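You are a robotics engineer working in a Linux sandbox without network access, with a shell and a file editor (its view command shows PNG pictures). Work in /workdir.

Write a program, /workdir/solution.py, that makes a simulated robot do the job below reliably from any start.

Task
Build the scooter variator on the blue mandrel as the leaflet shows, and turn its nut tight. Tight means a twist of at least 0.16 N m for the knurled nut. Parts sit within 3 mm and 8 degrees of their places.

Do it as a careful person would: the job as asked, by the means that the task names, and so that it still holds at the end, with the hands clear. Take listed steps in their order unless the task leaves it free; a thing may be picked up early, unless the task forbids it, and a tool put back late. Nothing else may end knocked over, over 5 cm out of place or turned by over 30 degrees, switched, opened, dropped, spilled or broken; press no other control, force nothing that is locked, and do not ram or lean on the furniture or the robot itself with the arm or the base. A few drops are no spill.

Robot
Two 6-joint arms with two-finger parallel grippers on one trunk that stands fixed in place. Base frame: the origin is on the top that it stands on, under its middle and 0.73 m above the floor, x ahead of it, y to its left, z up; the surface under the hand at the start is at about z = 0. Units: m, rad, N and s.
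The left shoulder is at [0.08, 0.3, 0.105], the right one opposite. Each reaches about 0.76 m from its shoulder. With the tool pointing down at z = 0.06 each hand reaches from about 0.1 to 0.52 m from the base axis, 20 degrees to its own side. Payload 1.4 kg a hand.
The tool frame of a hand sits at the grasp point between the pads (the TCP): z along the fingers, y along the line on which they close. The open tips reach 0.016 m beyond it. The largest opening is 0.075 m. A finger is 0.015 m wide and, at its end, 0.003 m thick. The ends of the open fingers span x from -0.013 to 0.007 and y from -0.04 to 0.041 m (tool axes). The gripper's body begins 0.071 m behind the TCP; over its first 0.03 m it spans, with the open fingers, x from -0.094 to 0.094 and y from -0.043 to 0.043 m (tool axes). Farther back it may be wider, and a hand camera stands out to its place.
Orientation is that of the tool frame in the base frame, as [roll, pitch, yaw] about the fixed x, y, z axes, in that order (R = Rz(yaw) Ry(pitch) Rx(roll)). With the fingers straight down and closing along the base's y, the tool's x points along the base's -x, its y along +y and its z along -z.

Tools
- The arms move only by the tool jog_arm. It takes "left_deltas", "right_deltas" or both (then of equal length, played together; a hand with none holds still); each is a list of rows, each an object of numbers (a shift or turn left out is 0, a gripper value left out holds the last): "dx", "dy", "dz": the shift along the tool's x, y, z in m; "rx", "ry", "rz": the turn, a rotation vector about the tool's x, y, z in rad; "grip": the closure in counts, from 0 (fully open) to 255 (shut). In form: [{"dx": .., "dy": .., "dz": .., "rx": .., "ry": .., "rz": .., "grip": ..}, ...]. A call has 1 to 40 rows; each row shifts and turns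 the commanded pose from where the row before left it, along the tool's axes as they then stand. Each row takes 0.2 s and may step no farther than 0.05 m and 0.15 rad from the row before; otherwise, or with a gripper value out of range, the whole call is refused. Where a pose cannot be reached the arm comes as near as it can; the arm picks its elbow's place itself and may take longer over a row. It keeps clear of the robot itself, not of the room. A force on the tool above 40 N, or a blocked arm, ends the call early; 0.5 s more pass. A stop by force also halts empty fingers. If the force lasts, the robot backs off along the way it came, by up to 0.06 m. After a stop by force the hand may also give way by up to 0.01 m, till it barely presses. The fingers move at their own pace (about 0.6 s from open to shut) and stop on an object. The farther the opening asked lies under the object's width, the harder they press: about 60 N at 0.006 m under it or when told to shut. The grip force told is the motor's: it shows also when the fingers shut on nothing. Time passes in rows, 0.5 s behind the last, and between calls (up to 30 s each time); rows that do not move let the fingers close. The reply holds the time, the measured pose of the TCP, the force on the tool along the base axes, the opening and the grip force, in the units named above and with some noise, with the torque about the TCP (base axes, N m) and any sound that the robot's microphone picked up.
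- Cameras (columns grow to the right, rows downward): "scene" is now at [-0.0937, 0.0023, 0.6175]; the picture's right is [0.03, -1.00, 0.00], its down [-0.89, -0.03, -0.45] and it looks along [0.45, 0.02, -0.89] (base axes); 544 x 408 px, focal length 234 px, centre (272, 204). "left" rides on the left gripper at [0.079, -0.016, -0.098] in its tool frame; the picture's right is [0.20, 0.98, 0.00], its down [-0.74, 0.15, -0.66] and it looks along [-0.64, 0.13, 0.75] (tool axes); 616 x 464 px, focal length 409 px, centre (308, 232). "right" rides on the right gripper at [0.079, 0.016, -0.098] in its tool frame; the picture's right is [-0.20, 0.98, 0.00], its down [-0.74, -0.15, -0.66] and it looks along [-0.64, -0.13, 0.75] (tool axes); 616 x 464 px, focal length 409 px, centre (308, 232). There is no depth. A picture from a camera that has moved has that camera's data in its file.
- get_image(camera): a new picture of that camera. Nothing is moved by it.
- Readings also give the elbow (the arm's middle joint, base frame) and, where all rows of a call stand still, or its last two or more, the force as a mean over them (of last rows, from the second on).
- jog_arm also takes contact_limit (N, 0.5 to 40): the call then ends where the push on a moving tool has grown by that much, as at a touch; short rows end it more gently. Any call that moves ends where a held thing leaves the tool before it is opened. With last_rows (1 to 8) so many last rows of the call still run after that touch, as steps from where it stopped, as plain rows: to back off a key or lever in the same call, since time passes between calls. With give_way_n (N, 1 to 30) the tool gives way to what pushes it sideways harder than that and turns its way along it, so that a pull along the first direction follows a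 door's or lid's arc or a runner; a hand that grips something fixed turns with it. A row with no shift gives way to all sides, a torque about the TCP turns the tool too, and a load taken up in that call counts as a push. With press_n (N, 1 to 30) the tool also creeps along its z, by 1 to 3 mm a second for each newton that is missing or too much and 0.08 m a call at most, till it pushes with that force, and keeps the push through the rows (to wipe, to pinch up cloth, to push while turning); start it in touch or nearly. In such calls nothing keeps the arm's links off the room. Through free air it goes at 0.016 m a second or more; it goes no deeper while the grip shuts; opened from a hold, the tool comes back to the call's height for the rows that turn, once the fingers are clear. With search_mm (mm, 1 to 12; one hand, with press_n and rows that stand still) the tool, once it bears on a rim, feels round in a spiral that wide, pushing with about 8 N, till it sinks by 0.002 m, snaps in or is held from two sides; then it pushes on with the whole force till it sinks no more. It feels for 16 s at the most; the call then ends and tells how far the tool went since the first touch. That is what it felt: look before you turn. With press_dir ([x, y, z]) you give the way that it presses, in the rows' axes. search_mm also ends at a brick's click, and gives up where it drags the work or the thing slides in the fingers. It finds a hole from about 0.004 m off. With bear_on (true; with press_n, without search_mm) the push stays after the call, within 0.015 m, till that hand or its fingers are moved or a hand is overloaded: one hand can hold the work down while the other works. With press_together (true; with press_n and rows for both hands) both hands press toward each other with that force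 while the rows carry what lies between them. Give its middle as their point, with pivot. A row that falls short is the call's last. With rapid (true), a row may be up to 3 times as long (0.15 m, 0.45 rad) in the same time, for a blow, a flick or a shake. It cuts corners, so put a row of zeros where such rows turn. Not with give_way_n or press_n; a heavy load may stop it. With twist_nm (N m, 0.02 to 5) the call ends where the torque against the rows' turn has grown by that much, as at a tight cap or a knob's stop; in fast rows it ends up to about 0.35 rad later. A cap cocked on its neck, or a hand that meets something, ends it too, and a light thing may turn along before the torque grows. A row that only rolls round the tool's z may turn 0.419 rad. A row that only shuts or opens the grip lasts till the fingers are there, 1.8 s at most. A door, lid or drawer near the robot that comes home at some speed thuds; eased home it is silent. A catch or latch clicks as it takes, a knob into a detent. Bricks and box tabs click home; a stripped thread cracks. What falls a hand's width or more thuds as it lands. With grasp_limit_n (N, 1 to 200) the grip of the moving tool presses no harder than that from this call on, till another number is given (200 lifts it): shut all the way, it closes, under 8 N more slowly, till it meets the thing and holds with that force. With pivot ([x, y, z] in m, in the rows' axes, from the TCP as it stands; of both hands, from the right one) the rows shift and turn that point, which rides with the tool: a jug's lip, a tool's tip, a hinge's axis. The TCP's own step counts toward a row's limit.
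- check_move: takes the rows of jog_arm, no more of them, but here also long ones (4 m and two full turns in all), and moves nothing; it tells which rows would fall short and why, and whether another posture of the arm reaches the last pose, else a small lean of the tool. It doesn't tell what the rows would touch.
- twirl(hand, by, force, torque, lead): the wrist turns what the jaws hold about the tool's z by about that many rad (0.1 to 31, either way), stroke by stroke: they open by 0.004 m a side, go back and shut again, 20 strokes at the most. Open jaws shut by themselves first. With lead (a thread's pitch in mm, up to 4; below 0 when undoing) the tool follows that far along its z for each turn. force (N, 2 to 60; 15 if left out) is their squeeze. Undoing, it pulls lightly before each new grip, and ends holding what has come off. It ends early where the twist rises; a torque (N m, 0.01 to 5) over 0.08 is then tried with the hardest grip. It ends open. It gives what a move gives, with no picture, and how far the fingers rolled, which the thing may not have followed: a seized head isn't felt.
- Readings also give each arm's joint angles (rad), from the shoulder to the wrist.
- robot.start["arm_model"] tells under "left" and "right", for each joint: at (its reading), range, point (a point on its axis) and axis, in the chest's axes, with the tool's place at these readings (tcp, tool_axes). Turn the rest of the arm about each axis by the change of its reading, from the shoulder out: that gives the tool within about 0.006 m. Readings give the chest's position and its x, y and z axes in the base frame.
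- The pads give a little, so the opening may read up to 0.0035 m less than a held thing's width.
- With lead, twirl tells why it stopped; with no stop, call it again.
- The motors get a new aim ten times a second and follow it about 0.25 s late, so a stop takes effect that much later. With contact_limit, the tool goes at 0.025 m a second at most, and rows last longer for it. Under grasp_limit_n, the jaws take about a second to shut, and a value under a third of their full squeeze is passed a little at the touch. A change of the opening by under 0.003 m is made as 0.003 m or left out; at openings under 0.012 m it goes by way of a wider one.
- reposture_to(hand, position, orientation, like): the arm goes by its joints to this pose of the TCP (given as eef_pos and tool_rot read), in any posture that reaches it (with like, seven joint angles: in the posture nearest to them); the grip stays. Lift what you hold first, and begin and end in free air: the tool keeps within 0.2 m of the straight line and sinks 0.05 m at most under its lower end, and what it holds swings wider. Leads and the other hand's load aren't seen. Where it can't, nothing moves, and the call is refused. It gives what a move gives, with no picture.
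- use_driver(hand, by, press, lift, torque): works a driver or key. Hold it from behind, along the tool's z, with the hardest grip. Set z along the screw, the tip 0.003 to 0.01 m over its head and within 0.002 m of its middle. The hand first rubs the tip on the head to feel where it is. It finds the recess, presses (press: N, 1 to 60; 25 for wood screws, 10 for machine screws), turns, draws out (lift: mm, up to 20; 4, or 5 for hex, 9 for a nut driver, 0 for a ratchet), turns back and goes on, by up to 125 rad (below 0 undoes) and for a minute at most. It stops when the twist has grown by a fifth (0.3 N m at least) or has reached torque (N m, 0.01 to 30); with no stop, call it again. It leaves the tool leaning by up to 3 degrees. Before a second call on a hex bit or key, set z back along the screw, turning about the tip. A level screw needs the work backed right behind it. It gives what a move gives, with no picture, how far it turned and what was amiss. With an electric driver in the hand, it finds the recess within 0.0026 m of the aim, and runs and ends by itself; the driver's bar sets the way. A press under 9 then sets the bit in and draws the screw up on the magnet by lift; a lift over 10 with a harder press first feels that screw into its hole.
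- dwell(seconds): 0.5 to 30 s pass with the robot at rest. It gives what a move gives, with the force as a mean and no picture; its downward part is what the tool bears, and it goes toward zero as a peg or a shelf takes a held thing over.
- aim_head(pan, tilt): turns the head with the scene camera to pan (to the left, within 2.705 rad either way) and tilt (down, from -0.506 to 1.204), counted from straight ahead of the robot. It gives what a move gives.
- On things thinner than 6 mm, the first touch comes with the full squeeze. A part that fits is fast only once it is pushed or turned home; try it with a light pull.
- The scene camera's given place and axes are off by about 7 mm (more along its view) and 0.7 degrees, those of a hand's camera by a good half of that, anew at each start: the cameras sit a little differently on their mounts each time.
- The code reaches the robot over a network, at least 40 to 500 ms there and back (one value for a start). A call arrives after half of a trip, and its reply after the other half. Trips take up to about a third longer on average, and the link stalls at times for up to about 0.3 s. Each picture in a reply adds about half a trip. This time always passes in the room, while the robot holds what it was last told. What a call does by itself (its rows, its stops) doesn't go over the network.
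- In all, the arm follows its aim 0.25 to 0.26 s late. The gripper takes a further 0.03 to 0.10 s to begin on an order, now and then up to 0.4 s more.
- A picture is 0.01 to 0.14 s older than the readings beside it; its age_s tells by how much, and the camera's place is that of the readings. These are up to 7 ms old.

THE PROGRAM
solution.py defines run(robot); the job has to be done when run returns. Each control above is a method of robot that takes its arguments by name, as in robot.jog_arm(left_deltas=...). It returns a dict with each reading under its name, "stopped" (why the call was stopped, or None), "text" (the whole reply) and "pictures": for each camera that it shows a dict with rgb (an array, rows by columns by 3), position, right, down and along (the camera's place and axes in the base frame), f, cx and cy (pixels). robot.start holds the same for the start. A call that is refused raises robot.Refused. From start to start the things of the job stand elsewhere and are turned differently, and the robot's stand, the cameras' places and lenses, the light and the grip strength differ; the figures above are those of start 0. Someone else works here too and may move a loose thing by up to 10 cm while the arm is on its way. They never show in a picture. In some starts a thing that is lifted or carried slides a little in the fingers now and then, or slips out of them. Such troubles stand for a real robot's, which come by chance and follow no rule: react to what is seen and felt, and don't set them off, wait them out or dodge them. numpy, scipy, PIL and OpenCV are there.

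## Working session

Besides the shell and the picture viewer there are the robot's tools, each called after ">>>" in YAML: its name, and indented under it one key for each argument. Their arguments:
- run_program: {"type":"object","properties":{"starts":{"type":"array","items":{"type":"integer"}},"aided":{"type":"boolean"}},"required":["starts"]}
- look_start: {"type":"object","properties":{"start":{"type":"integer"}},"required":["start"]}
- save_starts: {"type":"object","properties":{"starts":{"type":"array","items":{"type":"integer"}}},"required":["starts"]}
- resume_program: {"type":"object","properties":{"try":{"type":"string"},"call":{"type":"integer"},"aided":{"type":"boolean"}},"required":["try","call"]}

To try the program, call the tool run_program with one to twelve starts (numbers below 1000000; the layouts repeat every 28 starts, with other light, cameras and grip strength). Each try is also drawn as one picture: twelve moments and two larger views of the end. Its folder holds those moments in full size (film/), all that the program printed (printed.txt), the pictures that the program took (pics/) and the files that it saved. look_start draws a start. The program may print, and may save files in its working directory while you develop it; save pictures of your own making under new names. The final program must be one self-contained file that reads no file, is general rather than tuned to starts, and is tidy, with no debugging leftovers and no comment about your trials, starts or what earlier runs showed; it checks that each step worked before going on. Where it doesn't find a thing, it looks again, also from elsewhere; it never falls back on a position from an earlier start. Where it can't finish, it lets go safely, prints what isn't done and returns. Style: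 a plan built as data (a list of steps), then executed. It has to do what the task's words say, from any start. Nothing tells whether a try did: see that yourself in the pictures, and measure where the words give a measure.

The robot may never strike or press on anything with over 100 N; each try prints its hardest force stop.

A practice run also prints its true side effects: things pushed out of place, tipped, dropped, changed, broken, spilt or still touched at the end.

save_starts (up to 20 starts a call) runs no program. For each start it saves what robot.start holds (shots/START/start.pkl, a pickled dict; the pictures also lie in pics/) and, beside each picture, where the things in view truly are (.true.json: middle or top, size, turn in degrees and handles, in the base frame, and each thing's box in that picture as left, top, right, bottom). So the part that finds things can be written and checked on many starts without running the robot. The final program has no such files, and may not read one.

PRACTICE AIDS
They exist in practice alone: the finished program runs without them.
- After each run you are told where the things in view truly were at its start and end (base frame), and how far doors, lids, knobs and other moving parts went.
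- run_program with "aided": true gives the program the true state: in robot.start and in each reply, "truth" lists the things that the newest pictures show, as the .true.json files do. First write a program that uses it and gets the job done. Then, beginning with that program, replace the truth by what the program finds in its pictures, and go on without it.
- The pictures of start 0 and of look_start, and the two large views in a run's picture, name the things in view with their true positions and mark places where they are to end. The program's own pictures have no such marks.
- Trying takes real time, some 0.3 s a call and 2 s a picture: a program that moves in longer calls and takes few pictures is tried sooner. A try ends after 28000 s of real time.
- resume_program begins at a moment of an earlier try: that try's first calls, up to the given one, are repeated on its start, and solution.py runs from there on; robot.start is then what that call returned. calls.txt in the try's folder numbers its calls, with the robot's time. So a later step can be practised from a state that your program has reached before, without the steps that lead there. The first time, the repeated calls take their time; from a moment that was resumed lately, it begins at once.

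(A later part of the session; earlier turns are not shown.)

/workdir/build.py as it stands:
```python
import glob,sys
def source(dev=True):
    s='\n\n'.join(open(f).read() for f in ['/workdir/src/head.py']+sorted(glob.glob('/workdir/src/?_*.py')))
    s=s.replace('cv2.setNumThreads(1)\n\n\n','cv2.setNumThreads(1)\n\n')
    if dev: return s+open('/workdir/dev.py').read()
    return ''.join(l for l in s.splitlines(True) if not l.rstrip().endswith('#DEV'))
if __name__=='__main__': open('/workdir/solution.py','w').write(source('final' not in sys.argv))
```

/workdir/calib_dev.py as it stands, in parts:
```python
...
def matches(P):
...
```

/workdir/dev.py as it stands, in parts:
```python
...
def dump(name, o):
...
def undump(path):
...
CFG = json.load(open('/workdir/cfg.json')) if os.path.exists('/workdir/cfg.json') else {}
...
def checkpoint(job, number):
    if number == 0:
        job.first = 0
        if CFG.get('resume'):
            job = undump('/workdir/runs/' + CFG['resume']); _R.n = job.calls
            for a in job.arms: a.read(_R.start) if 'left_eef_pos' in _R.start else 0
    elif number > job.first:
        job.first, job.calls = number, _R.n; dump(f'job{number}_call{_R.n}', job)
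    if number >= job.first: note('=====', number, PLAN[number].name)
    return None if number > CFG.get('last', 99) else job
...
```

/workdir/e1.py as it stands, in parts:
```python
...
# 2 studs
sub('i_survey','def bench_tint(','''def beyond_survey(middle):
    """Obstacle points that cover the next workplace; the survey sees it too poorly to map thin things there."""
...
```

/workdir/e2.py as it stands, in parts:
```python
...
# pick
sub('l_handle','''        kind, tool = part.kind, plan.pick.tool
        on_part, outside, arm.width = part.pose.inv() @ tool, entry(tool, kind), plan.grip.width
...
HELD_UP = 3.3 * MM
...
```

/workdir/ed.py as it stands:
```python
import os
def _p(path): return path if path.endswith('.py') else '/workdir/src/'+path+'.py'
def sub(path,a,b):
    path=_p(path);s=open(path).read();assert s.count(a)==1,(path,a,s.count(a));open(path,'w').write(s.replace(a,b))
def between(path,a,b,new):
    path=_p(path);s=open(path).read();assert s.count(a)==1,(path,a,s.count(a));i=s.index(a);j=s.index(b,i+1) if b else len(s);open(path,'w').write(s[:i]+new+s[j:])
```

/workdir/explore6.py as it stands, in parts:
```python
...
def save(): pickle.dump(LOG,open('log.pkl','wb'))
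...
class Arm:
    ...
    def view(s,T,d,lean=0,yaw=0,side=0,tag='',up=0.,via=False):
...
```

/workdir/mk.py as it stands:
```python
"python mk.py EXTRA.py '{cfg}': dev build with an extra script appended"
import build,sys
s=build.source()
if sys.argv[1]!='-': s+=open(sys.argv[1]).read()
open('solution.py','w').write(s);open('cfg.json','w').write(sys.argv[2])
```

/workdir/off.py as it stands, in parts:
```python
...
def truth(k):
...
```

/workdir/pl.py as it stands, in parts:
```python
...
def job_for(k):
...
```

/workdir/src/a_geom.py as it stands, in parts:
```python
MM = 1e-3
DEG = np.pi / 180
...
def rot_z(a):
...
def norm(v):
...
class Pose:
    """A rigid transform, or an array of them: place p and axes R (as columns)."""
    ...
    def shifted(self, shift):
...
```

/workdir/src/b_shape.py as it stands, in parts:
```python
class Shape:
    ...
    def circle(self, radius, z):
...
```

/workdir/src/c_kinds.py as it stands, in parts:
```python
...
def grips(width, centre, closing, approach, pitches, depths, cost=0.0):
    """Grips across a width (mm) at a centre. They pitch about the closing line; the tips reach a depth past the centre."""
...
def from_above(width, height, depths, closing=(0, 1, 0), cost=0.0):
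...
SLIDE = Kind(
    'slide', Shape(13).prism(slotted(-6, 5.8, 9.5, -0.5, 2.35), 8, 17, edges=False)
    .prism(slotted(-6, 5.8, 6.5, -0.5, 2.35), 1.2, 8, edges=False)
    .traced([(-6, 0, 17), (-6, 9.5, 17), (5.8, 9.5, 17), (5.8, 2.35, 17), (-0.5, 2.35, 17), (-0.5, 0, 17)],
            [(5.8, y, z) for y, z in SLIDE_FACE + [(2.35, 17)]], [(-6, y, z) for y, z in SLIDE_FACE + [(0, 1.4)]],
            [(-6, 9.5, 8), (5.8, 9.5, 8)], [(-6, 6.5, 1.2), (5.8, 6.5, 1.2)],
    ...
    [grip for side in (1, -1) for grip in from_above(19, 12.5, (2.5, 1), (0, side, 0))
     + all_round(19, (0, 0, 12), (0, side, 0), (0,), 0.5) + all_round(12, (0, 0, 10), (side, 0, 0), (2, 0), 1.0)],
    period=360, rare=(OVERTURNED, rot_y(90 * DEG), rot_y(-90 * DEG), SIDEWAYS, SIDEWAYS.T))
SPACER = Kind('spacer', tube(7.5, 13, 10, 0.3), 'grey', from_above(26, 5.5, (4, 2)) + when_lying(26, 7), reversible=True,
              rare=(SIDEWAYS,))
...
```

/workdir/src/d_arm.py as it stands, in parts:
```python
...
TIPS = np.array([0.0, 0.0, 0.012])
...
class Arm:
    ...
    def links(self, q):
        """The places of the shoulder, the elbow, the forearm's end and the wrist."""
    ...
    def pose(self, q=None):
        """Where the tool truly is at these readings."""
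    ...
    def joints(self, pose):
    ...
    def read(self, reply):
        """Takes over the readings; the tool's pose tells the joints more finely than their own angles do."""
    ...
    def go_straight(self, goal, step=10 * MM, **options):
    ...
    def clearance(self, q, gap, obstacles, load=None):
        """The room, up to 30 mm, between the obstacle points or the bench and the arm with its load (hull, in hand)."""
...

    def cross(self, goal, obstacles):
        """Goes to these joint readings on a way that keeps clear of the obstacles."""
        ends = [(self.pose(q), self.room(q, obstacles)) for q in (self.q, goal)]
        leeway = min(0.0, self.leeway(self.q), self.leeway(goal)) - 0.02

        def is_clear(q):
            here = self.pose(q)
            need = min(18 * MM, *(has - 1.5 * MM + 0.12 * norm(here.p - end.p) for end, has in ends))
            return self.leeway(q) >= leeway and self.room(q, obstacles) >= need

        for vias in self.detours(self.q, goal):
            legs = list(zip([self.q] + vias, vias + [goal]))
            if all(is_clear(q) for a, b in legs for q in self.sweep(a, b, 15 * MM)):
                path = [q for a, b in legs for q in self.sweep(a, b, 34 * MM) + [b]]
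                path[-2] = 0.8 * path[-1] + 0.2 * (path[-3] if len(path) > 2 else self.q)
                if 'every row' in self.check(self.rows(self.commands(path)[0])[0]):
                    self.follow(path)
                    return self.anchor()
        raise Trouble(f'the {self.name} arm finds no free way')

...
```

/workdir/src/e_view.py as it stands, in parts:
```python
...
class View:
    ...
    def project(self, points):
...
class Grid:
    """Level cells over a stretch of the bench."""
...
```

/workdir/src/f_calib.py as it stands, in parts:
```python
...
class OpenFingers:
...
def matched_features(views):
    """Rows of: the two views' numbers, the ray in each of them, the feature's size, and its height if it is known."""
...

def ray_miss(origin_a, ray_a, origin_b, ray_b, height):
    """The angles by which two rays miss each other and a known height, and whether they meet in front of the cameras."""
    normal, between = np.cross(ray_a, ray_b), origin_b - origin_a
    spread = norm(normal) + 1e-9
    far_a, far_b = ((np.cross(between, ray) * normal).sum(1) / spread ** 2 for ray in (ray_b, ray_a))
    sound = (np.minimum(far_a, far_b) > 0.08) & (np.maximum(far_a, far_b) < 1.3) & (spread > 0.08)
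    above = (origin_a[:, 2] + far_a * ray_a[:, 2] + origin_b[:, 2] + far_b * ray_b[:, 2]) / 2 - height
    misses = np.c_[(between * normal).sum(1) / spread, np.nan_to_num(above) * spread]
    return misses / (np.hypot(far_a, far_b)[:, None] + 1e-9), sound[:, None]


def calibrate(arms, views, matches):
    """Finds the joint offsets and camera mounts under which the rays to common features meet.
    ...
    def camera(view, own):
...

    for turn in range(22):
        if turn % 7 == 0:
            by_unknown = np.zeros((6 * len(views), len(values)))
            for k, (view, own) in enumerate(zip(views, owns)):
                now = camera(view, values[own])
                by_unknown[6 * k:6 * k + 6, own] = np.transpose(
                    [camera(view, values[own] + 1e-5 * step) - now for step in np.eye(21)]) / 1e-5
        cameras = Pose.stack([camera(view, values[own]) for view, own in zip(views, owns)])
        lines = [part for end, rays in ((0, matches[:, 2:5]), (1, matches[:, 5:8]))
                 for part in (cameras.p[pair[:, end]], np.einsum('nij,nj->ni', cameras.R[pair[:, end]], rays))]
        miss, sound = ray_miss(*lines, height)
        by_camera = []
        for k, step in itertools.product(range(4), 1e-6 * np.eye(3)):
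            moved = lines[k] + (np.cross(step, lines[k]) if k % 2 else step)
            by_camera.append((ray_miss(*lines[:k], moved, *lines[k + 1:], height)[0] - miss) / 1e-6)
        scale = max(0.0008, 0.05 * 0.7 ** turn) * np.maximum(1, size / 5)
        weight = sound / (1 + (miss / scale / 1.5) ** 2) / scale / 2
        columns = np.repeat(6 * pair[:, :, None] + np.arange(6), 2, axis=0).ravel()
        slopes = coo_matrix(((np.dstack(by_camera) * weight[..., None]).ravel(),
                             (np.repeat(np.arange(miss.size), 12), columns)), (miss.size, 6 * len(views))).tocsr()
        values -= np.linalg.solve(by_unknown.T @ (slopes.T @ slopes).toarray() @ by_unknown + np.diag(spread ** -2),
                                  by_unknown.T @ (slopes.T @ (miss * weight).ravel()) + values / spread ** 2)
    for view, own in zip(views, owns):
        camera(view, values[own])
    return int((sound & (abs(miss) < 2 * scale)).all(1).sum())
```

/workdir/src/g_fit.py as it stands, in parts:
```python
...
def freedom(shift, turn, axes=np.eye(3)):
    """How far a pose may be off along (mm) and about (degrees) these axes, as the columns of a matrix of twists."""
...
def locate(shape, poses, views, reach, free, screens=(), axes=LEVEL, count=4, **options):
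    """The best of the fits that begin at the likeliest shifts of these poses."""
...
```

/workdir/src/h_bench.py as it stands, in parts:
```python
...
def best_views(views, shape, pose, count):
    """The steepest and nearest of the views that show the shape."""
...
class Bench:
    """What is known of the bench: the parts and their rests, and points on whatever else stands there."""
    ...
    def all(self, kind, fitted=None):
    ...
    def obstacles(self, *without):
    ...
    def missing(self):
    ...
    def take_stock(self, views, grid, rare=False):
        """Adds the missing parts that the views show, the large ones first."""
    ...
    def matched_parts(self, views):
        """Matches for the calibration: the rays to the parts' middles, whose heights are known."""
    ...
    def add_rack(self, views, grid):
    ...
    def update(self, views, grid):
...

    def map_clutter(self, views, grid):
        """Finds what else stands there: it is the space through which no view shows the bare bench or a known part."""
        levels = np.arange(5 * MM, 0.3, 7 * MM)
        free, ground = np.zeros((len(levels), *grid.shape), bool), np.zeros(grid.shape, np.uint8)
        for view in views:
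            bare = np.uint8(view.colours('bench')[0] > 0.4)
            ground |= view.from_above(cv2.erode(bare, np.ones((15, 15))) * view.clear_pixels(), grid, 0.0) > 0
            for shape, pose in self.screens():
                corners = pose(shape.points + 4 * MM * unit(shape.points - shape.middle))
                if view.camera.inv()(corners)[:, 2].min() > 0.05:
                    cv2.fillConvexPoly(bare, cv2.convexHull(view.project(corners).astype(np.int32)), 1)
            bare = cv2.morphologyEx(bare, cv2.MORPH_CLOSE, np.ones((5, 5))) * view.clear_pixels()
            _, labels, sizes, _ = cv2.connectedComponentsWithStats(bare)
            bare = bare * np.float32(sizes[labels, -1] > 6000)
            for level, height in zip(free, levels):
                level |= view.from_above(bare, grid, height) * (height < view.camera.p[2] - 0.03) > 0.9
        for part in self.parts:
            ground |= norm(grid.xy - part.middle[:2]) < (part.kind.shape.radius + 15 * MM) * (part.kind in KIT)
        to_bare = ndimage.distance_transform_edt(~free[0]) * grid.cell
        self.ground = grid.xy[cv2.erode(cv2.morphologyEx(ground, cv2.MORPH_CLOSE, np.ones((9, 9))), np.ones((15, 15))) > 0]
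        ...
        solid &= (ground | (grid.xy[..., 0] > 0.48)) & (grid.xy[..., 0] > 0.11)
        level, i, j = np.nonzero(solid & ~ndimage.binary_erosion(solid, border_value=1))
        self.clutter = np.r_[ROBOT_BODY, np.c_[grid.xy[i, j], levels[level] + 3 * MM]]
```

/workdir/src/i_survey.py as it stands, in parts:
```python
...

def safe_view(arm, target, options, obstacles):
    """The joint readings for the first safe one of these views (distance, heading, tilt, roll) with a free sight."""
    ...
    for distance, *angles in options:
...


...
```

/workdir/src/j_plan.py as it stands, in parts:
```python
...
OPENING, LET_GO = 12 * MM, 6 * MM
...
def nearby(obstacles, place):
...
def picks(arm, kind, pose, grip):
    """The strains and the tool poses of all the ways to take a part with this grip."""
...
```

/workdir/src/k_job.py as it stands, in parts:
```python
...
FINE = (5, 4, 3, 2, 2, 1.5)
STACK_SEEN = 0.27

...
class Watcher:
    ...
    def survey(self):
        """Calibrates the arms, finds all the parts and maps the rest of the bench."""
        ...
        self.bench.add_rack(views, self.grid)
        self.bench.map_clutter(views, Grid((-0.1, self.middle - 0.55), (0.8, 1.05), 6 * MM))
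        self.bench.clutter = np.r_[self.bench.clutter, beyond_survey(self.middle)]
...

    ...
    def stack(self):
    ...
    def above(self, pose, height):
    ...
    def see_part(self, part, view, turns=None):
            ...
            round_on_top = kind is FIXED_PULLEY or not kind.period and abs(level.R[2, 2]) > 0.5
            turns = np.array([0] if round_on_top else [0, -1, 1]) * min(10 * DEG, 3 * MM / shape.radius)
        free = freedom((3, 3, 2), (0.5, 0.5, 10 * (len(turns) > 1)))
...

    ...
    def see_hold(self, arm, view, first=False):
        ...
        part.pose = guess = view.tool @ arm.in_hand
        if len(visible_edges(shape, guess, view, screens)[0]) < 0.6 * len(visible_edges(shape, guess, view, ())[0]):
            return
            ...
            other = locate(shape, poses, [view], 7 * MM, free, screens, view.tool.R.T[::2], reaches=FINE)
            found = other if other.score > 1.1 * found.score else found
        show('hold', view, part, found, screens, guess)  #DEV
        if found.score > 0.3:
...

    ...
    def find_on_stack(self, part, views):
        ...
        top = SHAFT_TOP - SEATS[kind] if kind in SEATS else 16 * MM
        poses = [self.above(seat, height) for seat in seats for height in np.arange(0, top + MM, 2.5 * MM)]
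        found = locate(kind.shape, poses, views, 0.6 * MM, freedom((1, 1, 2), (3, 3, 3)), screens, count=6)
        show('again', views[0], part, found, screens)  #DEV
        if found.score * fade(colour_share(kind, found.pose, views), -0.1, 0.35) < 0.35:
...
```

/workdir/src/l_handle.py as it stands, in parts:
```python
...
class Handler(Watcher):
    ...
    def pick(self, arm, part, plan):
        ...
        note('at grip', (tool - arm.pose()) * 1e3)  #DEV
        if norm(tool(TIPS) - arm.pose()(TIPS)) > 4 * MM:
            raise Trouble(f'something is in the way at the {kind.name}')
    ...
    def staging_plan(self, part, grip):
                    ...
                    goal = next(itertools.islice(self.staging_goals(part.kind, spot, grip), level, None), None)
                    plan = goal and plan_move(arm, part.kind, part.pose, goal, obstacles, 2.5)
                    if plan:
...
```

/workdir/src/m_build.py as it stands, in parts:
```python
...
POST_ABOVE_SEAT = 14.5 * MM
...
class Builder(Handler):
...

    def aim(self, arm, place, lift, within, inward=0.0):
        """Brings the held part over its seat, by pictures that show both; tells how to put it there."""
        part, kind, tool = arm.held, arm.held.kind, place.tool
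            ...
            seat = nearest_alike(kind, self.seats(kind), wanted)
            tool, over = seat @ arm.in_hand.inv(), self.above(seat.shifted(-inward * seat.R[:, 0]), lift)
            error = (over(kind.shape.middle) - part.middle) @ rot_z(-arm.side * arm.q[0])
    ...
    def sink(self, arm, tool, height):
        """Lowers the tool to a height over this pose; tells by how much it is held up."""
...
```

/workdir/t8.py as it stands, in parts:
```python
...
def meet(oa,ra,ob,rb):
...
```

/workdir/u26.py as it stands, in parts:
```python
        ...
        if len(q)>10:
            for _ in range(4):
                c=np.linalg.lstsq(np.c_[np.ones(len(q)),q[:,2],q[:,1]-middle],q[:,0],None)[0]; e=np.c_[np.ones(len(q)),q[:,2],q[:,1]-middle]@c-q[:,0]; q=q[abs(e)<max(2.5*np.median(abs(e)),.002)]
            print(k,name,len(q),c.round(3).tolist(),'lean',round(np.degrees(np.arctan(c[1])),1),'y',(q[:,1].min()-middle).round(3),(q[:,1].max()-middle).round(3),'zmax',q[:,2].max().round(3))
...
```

```bash
cd /workdir && cat > e5.py <<'EOF'
from ed import *
sub('f_calib','def ray_miss(','''def ray_lines(cameras, matches):
    """The origin and the direction of the first ray of each match, and those of the second."""
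    ends = [(cameras[matches[:, k].astype(int)], matches[:, 2 + 3 * k:5 + 3 * k]) for k in (0, 1)]
    return [part for camera, rays in ends for part in (camera.p, np.einsum('nij,nj->ni', camera.R, rays))]


def leaflet_plane(views, matches):
    """The foot (x) and the slope of the plane in which the leaflets lean behind the work, if enough is seen of them."""
    origin_a, ray_a, origin_b, ray_b = ray_lines(Pose.stack([view.camera for view in views]), matches)
    normal = np.cross(ray_a, ray_b)
    far = (np.cross(origin_b - origin_a, ray_b) * normal).sum(1) / (norm(normal) ** 2 + 1e-9)
    points = (origin_a + far[:, None] * ray_a)[norm(normal) > 0.2]
    points = points[(abs(points[:, 0] - 0.6) < 0.12) & (abs(points[:, 2] - 0.12) < 0.1)]
    for slack in np.array([50, 20, 8, 4, 4]) * MM:
        if len(points) < 100:
            return np.inf, 0.0
        slope, foot = np.polyfit(points[:, 2], points[:, 0], 1)
        points = points[abs(foot + slope * points[:, 2] - points[:, 0]) < slack]
    note('leaflet', len(points), round(foot, 3), round(slope, 3))  #DEV
    return foot, slope


def ray_miss(''')
between('f_calib','        cameras = Pose.stack([camera(view, values[own])','        miss, sound =','''        lines = ray_lines(Pose.stack([camera(view, values[own]) for view, own in zip(views, owns)]), matches)
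''')
sub('f_calib','''    return int((sound & (abs(miss) < 2 * scale)).all(1).sum())
''','')
sub('h_bench','''    def map_clutter(self, views, grid):
        """Finds what else stands there: it is the space through which no view shows the bare bench or a known part."""
''','''    def map_clutter(self, views, grid, leaflets):
        """Finds what else stands there: the space through which no view shows the bench, a known part or a leaflet."""
''')
sub('h_bench','''        level, i, j = np.nonzero(''','''        behind_foot = grid.xy[..., 0] - leaflets[0]
        solid &= (behind_foot < -20 * MM) | (behind_foot > leaflets[1] * levels[:, None, None] - 5 * MM)
        level, i, j = np.nonzero(''')
sub('k_job','(0.8, 1.05), 6 * MM))','(0.8, 1.05), 6 * MM), leaflet_plane(views, matches))')
sub('k_job','''[0]) < 0.6 * len(''','''[0]) < 0.72 * len(''')
sub('k_job','''            found = other if other.score > 1.1 * found.score else found
''','''            found = other if other.score > max(1.1 * found.score, 0.85 * part.score) else found
''')
sub('k_job','STACK_SEEN = 0.27','STACK_SEEN = 0.22')
sub('k_job','''        poses = [self.above(seat, height) for seat in seats for height in np.arange(0, top + MM, 2.5 * MM)]
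        found = locate(kind.shape, poses, views, 0.6 * MM, freedom((1, 1, 2), (3, 3, 3)), screens, count=6)
''','''        found, aloft = (locate(kind.shape, [self.above(seat, height) for seat in seats for height in heights], views,
                               0.6 * MM, freedom((1, 1, 2), (3, 3, 3)), screens, count=5)
                        for heights in ((0,), np.arange(2.5 * MM, top + MM, 2.5 * MM)))
        found = aloft if aloft.score > 1.2 * found.score else found
''')
sub('l_handle','''        if norm(tool(TIPS) - arm.pose()(TIPS)) > 4 * MM:''','''        if norm((tool(TIPS) - arm.pose()(TIPS)) * [1, 1, 0.7]) > 4.5 * MM:''')
between('m_build','        for _ in range(4):\n            place = self.aim(arm, place, POST_ABOVE','            if CFG.get','''        for entrance in ((-2, 0), (-3.5, 0), (-3, 1.5), (-3, -1.5), (-1, 0)):
            place = self.aim(arm, place, POST_ABOVE_SEAT + 3 * MM, (0.8 * MM, 0.7 * MM), entrance)
            tool, level = place.tool, place.part.R[:, :2] * MM
            if self.sink(arm, tool.shifted(level @ entrance), POST_ABOVE_SEAT - 5 * MM) < 2.5 * MM:
                for lean in ((2.5, 0), (4, 1.5), (4, -1.5), (1, 0)):
                    leaning = tool.shifted(level @ np.add(lean, (0, entrance[1])))
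                    arm.go_straight(self.above(leaning, POST_ABOVE_SEAT - 4 * MM), 2 * MM)
                    if self.sink(arm, leaning, place.spare) + place.spare / 2 < HELD_UP:
                        return place
''')
sub('m_build','''within, inward=0.0):
        """Brings the held part over its seat, by pictures''','''within, aside=(0, 0)):
        """Brings the held part over its seat or so many mm aside, by pictures''')
sub('m_build','seat.shifted(-inward * seat.R[:, 0])','seat.shifted(seat.R[:, :2] @ aside * MM)')
EOF
python e5.py && python build.py && cat > u27.py <<'EOF'
"remake caches from stored surveys"
exec(open('off.py').read())
def note(*a):
    if a[0]=='leaflet': print(*a,end=' ')
for k in map(int,sys.argv[1:]):
    t=time.time()
    arms,views,middle=undump(sorted(glob.glob(f'runs/0*_start{k}/survey.pkl'))[-1]); b=Bench(); grid=Grid((-0.05, middle - 0.45), (0.72, 0.85), 2 * MM)
    m=matched_features(views); calibrate(arms,views,m); b.take_stock(views,grid)
    calibrate(arms,views,np.r_[m,b.matched_parts(views)]); b.update(views,grid); b.add_rack(views,grid)
    b.map_clutter(views, Grid((-0.1, middle - 0.55), (0.8, 1.05), 6 * MM), leaflet_plane(views, m))
    if not b.missing(): dump(f'cache/{k}',(arms,b,middle))
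    print(k,round(time.time()-t),[x.name for x in b.missing()],flush=True)
EOF
ls runs/0*/survey.pkl | sed 's/.*start//; s/\/.*//' | sort -n | uniq | tr '\n' ' '; (timeout 550 python u27.py 43 46 47 > o1.txt 2>&1; timeout 300 python pl.py 43 46 47 >> o1.txt 2>&1 ) & (timeout 500 python u27.py 2 23 27 11 > o2.txt 2>&1; timeout 300 python pl.py 2 23 27 11 >> o2.txt 2>&1); wait; cat o1.txt o2.txt
```

```text
0 2 5 8 9 11 13 15 17 22 23 27 29 31 32 34 35 36 37 38 40 42 43 44 46 47 48 49 leaflet 4435 0.527 0.593 43 28 []
leaflet 2844 0.529 0.597 46 26 []
leaflet 4030 0.53 0.6 47 28 []
43 47 fixed 1.2 | shim 0.5^3 | boss 0.2 | slidi 0.2 | rolle 0.6 | rolle 0.6 | rolle 0.7^2 | rolle 0.6^2 | rolle 0.8 | rolle sr0.7 | ramp  0.2 | slide 0.8^2 | slide sr0.4 | slide xxxxx NONE | space sl0.6 | nut 0.5
46 35 fixed 0.9 | shim 0.5 | boss 0.2 | slidi 0.3 | rolle 0.6 | rolle 0.5 | rolle 1.2 | rolle 0.7^2 | rolle 0.9 | rolle 0.7 | ramp  0.3 | slide 0.4 | slide 0.4 | slide 0.8 | space 0.9 | nut 0.7
47 38 fixed 0.8 | shim 0.5^3 | boss 0.2 | slidi 0.3 | rolle 0.7 | rolle 0.7 | rolle 0.7^2 | rolle 0.6^2 | rolle sr0.8 | rolle sr0.8 | ramp  0.3 | slide 0.4 | slide 0.6^2 | slide 0.6 | space 1.2 | nut 0.2
leaflet 1515 0.531 0.584 2 24 []
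Traceback (most recent call last):
  File "/workdir/u27.py", line 7, in <module>
    arms,views,middle=undump(sorted(glob.glob(f'runs/0*_start{k}/survey.pkl'))[-1]); b=Bench(); grid=Grid((-0.05, middle - 0.45), (0.72, 0.85), 2 * MM)
    ^^^^^^^^^^^^^^^^^
ValueError: not enough values to unpack (expected 3, got 2)
2 37 fixed 1.0 | shim 0.5 | boss 0.2 | slidi 0.2 | rolle 0.7 | rolle 0.5 | rolle 0.6^2 | rolle 0.7^2 | rolle 0.7 | rolle 0.7 | ramp  0.3 | slide 0.6 | slide 0.4 | slide sl0.3 | space 0.5 | nut 0.5
Traceback (most recent call last):
  File "/workdir/pl.py", line 10, in <module>
    j=job_for(k); out=[]; t=time.time()
  File "/workdir/pl.py", line 4, in job_for
    j=object.__new__(Builder); arms,j.bench,j.middle=undump(f'cache/{k}.pkl'); j.arms=j.left,j.right=arms
                                                     ~~~~~~^^^^^^^^^^^^^^^^^^
  File "<string>", line 2543, in undump
FileNotFoundError: [Errno 2] No such file or directory: 'cache/23.pkl'
```

```bash
cd /workdir && cat > u28.py <<'EOF'
exec(open('pl.py').read().split("if __name__")[0])
j=job_for(43); p=max(j.bench.all(SLIDE),key=lambda p:p.middle[0]); ob=j.bench.obstacles(p)
print([t for t in truth(15) if 'cylinder' in t['name']])
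for a in j.arms:
    for n,g in enumerate(SLIDE.grips):
        c,tools=picks(a,SLIDE,p.pose,g)
        if np.isfinite(c[0]):
            q=a.joints(tools[0]); o=nearby(ob,p.middle)
            r=[a.clearance(q,g.width+OPENING,x)*1e3 for x in (o,o[o[:,0]>0.5],o[o[:,0]<=0.5],p.pose(SLIDE.shape.skin))]
            print(a.name,n,round(g.cost,2),round(c[0],2),q,np.array(r),tools[0].R[:,2], a.links(q)[1:].round(2).tolist())
EOF
timeout 200 python u28.py | cut -c1-250
```

```text
[]
right 8 0.08 0.07 [0.4 0.9 1.1 0.7 2.  0.5] [-3.  -3.   5.8  5.8] [ 0.6 -0.2 -0.8] [[0.27, -0.21, 0.27], [0.49, -0.11, 0.24], [0.53, -0.09, 0.17]]
right 9 0.17 0.07 [0.4 0.9 1.1 0.7 2.  0.5] [-2.5 -2.5  7.   6. ] [ 0.6 -0.2 -0.8] [[0.26, -0.21, 0.27], [0.49, -0.11, 0.24], [0.53, -0.09, 0.18]]
right 35 0.5 0.07 [0.4 0.8 1.2 0.5 2.1 0.5] [-1.3 -1.3  6.8  6. ] [ 0.7 -0.2 -0.7] [[0.25, -0.21, 0.29], [0.47, -0.11, 0.23], [0.51, -0.09, 0.17]]
```

```bash
cd /workdir && cat >> u28.py <<'EOF'
a=j.right; g=SLIDE.grips[35]; q=a.joints(picks(a,SLIDE,p.pose,g)[1][0]); o=nearby(ob,p.middle); o=o[(o[:,0]>.5)&(abs(o[:,1]+.12)<.14)&(o[:,0]<.68)]
r=np.array([a.clearance(q,g.width+OPENING,x[None]) for x in o]); bad=o[r<0.003]; print(len(bad),bad.min(0)*1e3,bad.max(0)*1e3); print(np.c_[bad,r[r<.003]][:30]*1e3)
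arms,views,middle=undump('runs/021_start43/survey.pkl'); calibrate(arms,views,matched_features(views))
ims=[]
for v in best_views(views,SLIDE.shape,p.pose,4):
    im=v.rgb[...,::-1].copy()
    for u in v.project(o[o[:,2]<0.012]): cv2.circle(im,tuple(u.astype(int)),1,(255,0,255),-1)
    for u in v.project(bad): cv2.circle(im,tuple(u.astype(int)),1,(0,255,0),-1)
    ims.append(cv2.resize(im,None,fx=.65,fy=.65,interpolation=cv2.INTER_AREA))
cv2.imwrite('v/map.png',np.hstack(ims))
EOF
timeout 300 python u28.py | cut -c1-250 | tail -n +5 | head -14
```

```text
3 [572. -62.  85.] [578. -56.  85.]
[[572.  -62.   85.   -1.3]
 [572.  -56.   85.    2.8]
 [578.  -62.   85.    1.9]]
```

View /workdir/v/map.png

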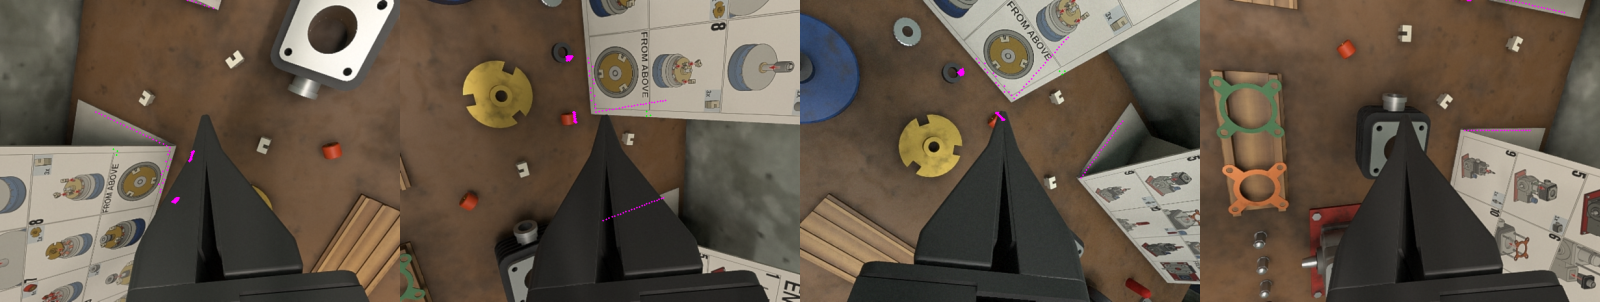

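```bash
cd /workdir && cat > e6.py <<'EOF'
from ed import *
sub('c_kinds','''(side, 0, 0), (2, 0), 1.0)],
''','''(side, 0, 0), (2, 0), 1.0)]
    + [grip for angle in (17, -17, 163, -163) for grip in from_above(21.5, 12.5, (2.5,), rot_z(angle * DEG)[:, 1], 1.4)],
''')
sub('l_handle','goal, obstacles, 2.5)','goal, obstacles)')
sub('k_job','''np.array([0] if round_on_top else [0, -1, 1]) * min(10 * DEG''','''np.array([0] if round_on_top else [0, -1, 1]) * min(12 * DEG''')
EOF
python e6.py && python build.py && (timeout 500 python pl.py 43 > o1.txt 2>&1 &) ; ls runs/0*_start{0,5,9,13,17,22,27,11,23}/survey.pkl | tr '\n' ' '; timeout 500 python u27.py 0 5 9 13 17 22 29 31 32 34 35 2>&1 | tr '\n' ' '; cat o1.txt
```

```text
runs/008_start0/survey.pkl runs/008_start11/survey.pkl runs/008_start13/survey.pkl runs/008_start17/survey.pkl runs/008_start22/survey.pkl runs/008_start23/survey.pkl runs/008_start27/survey.pkl runs/008_start5/survey.pkl runs/008_start9/survey.pkl runs/014_start0/survey.pkl runs/014_start13/survey.pkl runs/014_start17/survey.pkl runs/014_start22/survey.pkl runs/014_start27/survey.pkl runs/014_start5/survey.pkl runs/014_start9/survey.pkl leaflet 3492 0.479 0.589 0 25 [] leaflet 2224 0.527 0.585 5 26 [] leaflet 2605 0.523 0.59 9 33 [] leaflet 2778 0.529 0.591 13 28 [] leaflet 2844 0.529 0.594 17 27 [] leaflet 2711 0.52 0.585 22 25 [] leaflet 3847 0.526 0.587 29 26 [] leaflet 4372 0.529 0.59 31 27 [] leaflet 3806 0.53 0.602 32 24 [] leaflet 1224 0.517 0.53 34 28 [] leaflet 3614 0.529 0.596 35 25 [] 43 41 fixed 1.2 | shim 0.5^3 | boss 0.2 | slidi 0.2 | rolle 0.6 | rolle 0.6 | rolle 0.7^2 | rolle 0.6^2 | rolle 0.8 | rolle sr0.7 | ramp  0.2 | slide 0.8^2 | slide sr0.4 | slide sr0.4 | space sl0.6 | nut 0.5
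```

```bash
cd /workdir && cat > e7.py <<'EOF'
from ed import *
between('f_calib','    points = (origin_a + far[:, None]','def ray_miss(','''    x, _, z = (origin_a + far[:, None] * ray_a)[norm(normal) > 0.2].T
    behind = (abs(x - 0.59) < 0.13) & (abs(z - 0.12) < 0.1)
    if behind.sum() > 200:
        slopes = np.linspace(0, 1, 201)
        feet = x[behind] - slopes[:, None] * z[behind]
        scatter = np.median(abs(feet - np.median(feet, 1)[:, None]), 1)
        note('leaflet', behind.sum(), round(scatter.min() * 1e3, 1), round(np.median(feet[scatter.argmin()]), 3), slopes[scatter.argmin()])  #DEV
        if scatter.min() < 3 * MM:
            return np.median(feet[scatter.argmin()]), slopes[scatter.argmin()]
    return np.inf, 0.0


''')
EOF
python e7.py && python build.py && (timeout 560 python u27.py 0 9 22 34 36 37 38 40 42 44 48 49 > o1.txt 2>&1 &) ; timeout 560 python pl.py 5 13 17 29 31 32 35 0 9 22 34 > o2.txt 2>&1; cat o1.txt | tr '\n' ' '; cat o2.txt
```

```text
leaflet 4292 0.6 0.479 0.59 0 24 [] leaflet 3588 2.5 0.522 0.61 9 29 [] leaflet 3486 1.1 0.52 0.585 22 24 [] leaflet 4008 6.3 0.518 0.5 34 25 [] leaflet 5116 2.9 0.472 0.615 36 26 [] leaflet 4853 2.2 0.522 0.61 37 28 [] leaflet 3633 4.2 0.527 0.535 38 26 [] leaflet 4037 1.0 0.531 0.59 40 29 [] leaflet 5229 0.7 0.529 0.59 42 27 [] leaflet 5772 1.0 0.529 0.595 44 26 [] leaflet 3519 0.8 0.529 0.595 48 26 [] leaflet 5864 0.7 0.529 0.59 49 25 [] 5 34 fixed 0.8 | shim 0.5^3 | boss 0.2 | slidi 0.4 | rolle 0.6^2 | rolle 0.7^2 | rolle 0.7 | rolle 1.3 | rolle 0.9 | rolle 0.9 | ramp  0.2 | slide 0.4 | slide sr0.7^2 | slide sr0.7 | space 0.9 | nut sl0.4
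13 36 fixed 0.8 | shim 0.5 | boss 0.2 | slidi 0.3 | rolle 0.5 | rolle 0.5 | rolle 0.7^2 | rolle 0.8^2 | rolle 0.9 | rolle sr0.7 | ramp  0.3 | slide 0.3 | slide 0.6^2 | slide sr0.5^2 | space 0.6 | nut 0.4
17 37 fixed 0.8 | shim 0.5 | boss 0.2 | slidi 0.3 | rolle 0.5 | rolle 0.6 | rolle 0.6^2 | rolle 0.7^2 | rolle sr0.7 | rolle sr0.7 | ramp  0.2 | slide 0.6 | slide 0.6^2 | slide sr0.2 | space 0.4 | nut 0.5
29 40 fixed 0.8 | shim 0.5^3 | boss 0.2 | slidi 0.3 | rolle 0.6 | rolle 0.5 | rolle 0.6^2 | rolle 0.8^2 | rolle sr0.7 | rolle sr0.7 | ramp  0.4 | slide 0.4 | slide 0.5^2 | slide 0.6^2 | space 0.6 | nut sr0.4
31 43 fixed 0.8 | shim 0.5 | boss 0.2 | slidi 0.3 | rolle 0.5 | rolle 0.5 | rolle 0.7^2 | rolle 0.7^2 | rolle sr0.7 | rolle sr0.7 | ramp  0.4 | slide sr0.6 | slide sr0.3 | slide sr0.5 | space 0.4 | nut sr0.4
32 45 fixed 0.8 | shim 0.5^3 | boss 0.2 | slidi 0.2 | rolle 0.6^2 | rolle 0.6^2 | rolle sr0.8 | rolle sr0.8 | rolle sr0.9 | rolle sr0.9 | ramp  0.6 | slide 0.6^3 | slide sr0.4 | slide sr0.7^3 | space 0.6 | nut 0.6
35 54 fixed 0.8 | shim 0.5^3 | boss 0.2 | slidi 0.2 | rolle 0.6^2 | rolle 0.7 | rolle sr0.6^2 | rolle sl0.6 | rolle sr0.8 | rolle sr0.8 | ramp  0.2 | slide 0.6^2 | slide 0.7 | slide 1.1^2 | space 0.4 | nut 0.5
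0 34 fixed 0.8 | shim 0.5 | boss 0.2 | slidi 0.3 | rolle 0.8 | rolle 0.6 | rolle 0.6 | rolle 0.6^2 | rolle 0.7^2 | rolle 0.7 | ramp  0.4 | slide 0.2 | slide 0.5 | slide 0.6 | space 0.3 | nut 1.0
9 41 fixed 0.8 | shim 0.5^3 | boss 0.2 | slidi 0.3 | rolle 0.6 | rolle 0.6 | rolle 0.6^2 | rolle 0.6^2 | rolle sl0.7 | rolle sl0.7 | ramp  0.4 | slide 0.4 | slide 0.4 | slide sr0.4 | space 0.5 | nut 0.5
22 24 fixed x1.5 | shim 0.5^3 | boss 0.2 | slidi 0.3 | rolle 0.7^2 | rolle 0.7^2 | rolle 0.9 | rolle 0.9 | rolle 1.2^2 | rolle sr1.2^2 | ramp  0.4 | slide 0.5^2 | slide sr0.6 | slide sr0.6^2 | space sr0.7 | nut 0.4
34 58 fixed 0.9 | shim 0.5 | boss 0.2 | slidi 0.2 | rolle 0.5 | rolle 0.6 | rolle 0.7^2 | rolle slsl0.6^2 | rolle sr0.7 | rolle sr0.7 | ramp  0.5 | slide 0.6 | slide 0.9^2 | slide sr0.4 | space 0.6 | nut 0.5
```

```bash
cd /workdir && cat > u26.py <<'EOF'
exec(open('off.py').read())
ims=[]
for k in (34,38,36,9):
    arms,views,middle=undump(sorted(glob.glob(f'runs/0*_start{k}/survey.pkl'))[-1]); matches=matched_features(views); calibrate(arms,views,matches)
    origin_a, ray_a, origin_b, ray_b = ray_lines(Pose.stack([view.camera for view in views]), matches)
    normal = np.cross(ray_a, ray_b)
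    far = (np.cross(origin_b - origin_a, ray_b) * normal).sum(1) / (norm(normal) ** 2 + 1e-9)
    p=(origin_a + far[:, None] * ray_a)[norm(normal) > 0.2]; np.save(f'v/pts{k}',p)
    p=p[(abs(p[:,0]-.59)<.13)&(abs(p[:,2]-.12)<.1)]
    im=np.zeros((250,800,3),np.uint8)
    for x,y,z in p: cv2.circle(im,(int((.45-y)*700),int(200-(x-.6*z-.45)*1200)),1,(0,int(255-z*1000),int(z*1000)),-1)
    ims.append(im)
cv2.imwrite('v/map.png',np.vstack([np.hstack(ims[:2]),np.hstack(ims[2:])]))
EOF
timeout 500 python u26.py
```

```text
(no output)
```

View /workdir/v/map.png

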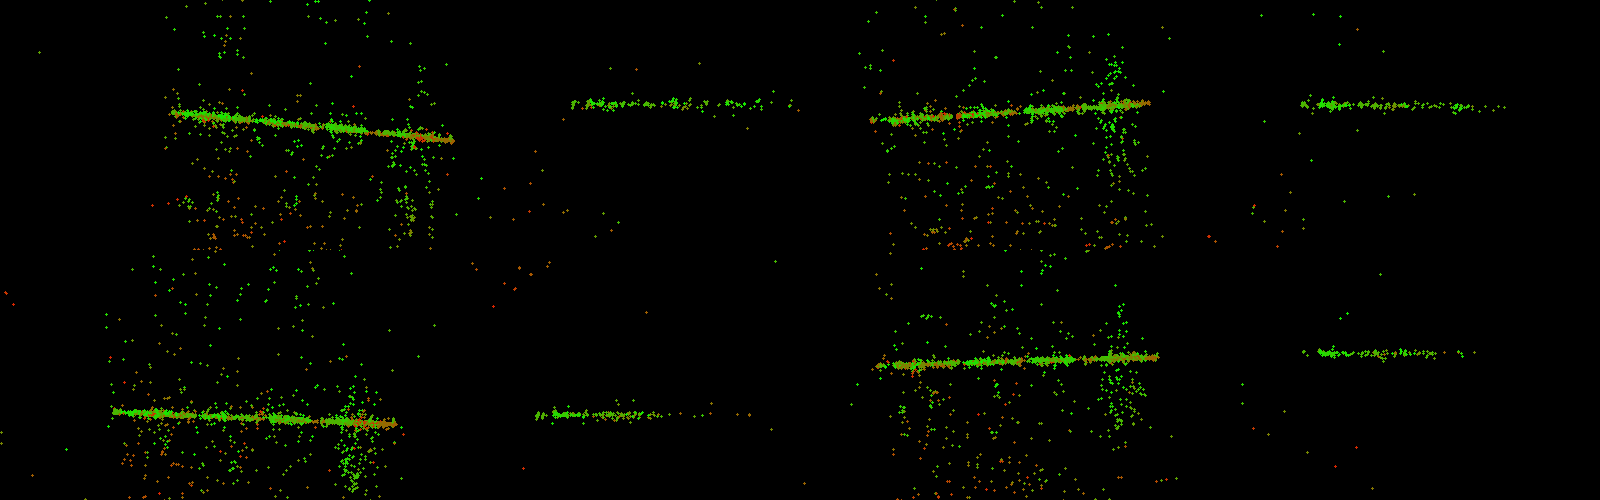

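```bash
cd /workdir && cat > e8.py <<'EOF'
from ed import *
between('f_calib','def leaflet_plane(','def ray_miss(','''def feature_points(views, matches):
    """The places where the rays of the matches meet."""
    origin_a, ray_a, origin_b, ray_b = ray_lines(Pose.stack([view.camera for view in views]), matches)
    normal = np.cross(ray_a, ray_b)
    far = (np.cross(origin_b - origin_a, ray_b) * normal).sum(1) / (norm(normal) ** 2 + 1e-9)
    return (origin_a + far[:, None] * ray_a)[norm(normal) > 0.2]


''')
sub('i_survey','def safe_view(','''def leaflets(points, middle):
    """The leaflets that lean behind this workplace and the next: each as a plane x = (1, y, z) @ factors, and its span in y."""
    points = points[(abs(points[:, 0] - 0.59) < 0.13) & (abs(points[:, 2] - 0.12) < 0.1)]
    for own in (True, False):
        x, y, z = points[(points[:, 1] > middle - 0.3) == own].T
        if len(x) > 80:
            terms, weights = np.c_[np.ones(len(x)), y, z], np.ones(len(x))
            for _ in range(30):
                factors = np.linalg.lstsq(terms * weights[:, None], x * weights, None)[0]
                misses = abs(terms @ factors - x)
                weights = (misses + 0.3 * MM) ** -0.5
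            note('leaflet', len(x), round(np.median(misses) * 1e3, 1), factors.round(3).tolist())  #DEV
            if np.median(misses) < 2 * MM:
                yield factors, np.percentile(y[misses < 2 * MM], (1, 99)) + (-0.06, 0.06)


def safe_view(''')
between('h_bench','        behind_foot = grid.xy','        level, i, j =','''        x, y = grid.xy.transpose(2, 0, 1)
        for (foot, skew, slope), (right, left) in boards:
            behind = np.where((right < y) & (y < left), x - foot - skew * y, np.inf)
            solid &= (behind < -20 * MM) | (behind > slope * levels[:, None, None] - 5 * MM)
''')
sub('h_bench','views, grid, leaflets)','views, grid, boards)')
sub('k_job','''6 * MM), leaflet_plane(views, matches))''','''6 * MM),
                               leaflets(feature_points(views, matches), self.middle))''')
sub('u27.py','leaflet_plane(views, m)','leaflets(feature_points(views, m), middle)')
EOF
python e8.py && python build.py && (timeout 560 python u27.py 0 9 22 34 36 43 > o1.txt 2>&1 &) ; timeout 560 python u27.py 37 38 40 46 47 2 > o2.txt 2>&1; sleep 10; cat o1.txt o2.txt
```

```text
leaflet 3930 0.6 [0.48, 0.001, 0.584] leaflet 362 0.9 [0.481, 0.006, 0.586] 0 21 []
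leaflet 3370 0.6 [0.526, -0.018, 0.585] leaflet 218 0.9 [0.527, -0.008, 0.571] 9 27 []
leaflet 3292 0.7 [0.521, -0.007, 0.585] leaflet 194 1.3 [0.528, -0.001, 0.582] 22 21 []
leaflet 3717 0.6 [0.51, 0.057, 0.579] leaflet 291 1.1 [0.529, 0.003, 0.573] 34 23 []
leaflet 4848 0.5 [0.474, 0.025, 0.584] leaflet 268 0.9 [0.479, 0.004, 0.595] 36 21 []
leaflet 4962 0.6 [0.529, -0.009, 0.585] leaflet 337 0.6 [0.528, -0.008, 0.588] 43 23 []
leaflet 4594 0.7 [0.526, -0.018, 0.586] leaflet 259 0.8 [0.528, -0.003, 0.582] 37 22 []
leaflet 3243 0.7 [0.526, -0.037, 0.595] leaflet 390 0.9 [0.529, 0.004, 0.589] 38 22 []
leaflet 3740 0.7 [0.532, -0.005, 0.586] leaflet 297 1.0 [0.529, 0.003, 0.59] 40 23 []
leaflet 3020 0.7 [0.529, 0.001, 0.592] leaflet 357 0.9 [0.529, 0.002, 0.583] 46 22 []
leaflet 4617 0.7 [0.532, -0.011, 0.591] leaflet 282 0.8 [0.528, -0.006, 0.581] 47 23 []
leaflet 1873 0.6 [0.528, 0.008, 0.583] 2 20 []
```

```bash
cd /workdir && python mk.py - '{"views":1,"peek":0,"attempts":6}' && python chk.py | grep -v "unused local" ; cp -r src bak/src_0000
```

```text
unused globals ['_LOG', 'all_round', 'fin_grip', 'glob', 'io']
attr? self CELL 180
attr? self CELL 180
attr? self CELL 254
attr? self CORNERS 995
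attr? self CORNERS 995
attr? self CELL 262
attr? self CELL 238
unused defs ['persistent_id', 'persistent_load', 'reducer_override']
long lines [426, 1352, 1373, 1433, 1760, 2095, 2109, 2114, 2186, 2267, 2525]
```

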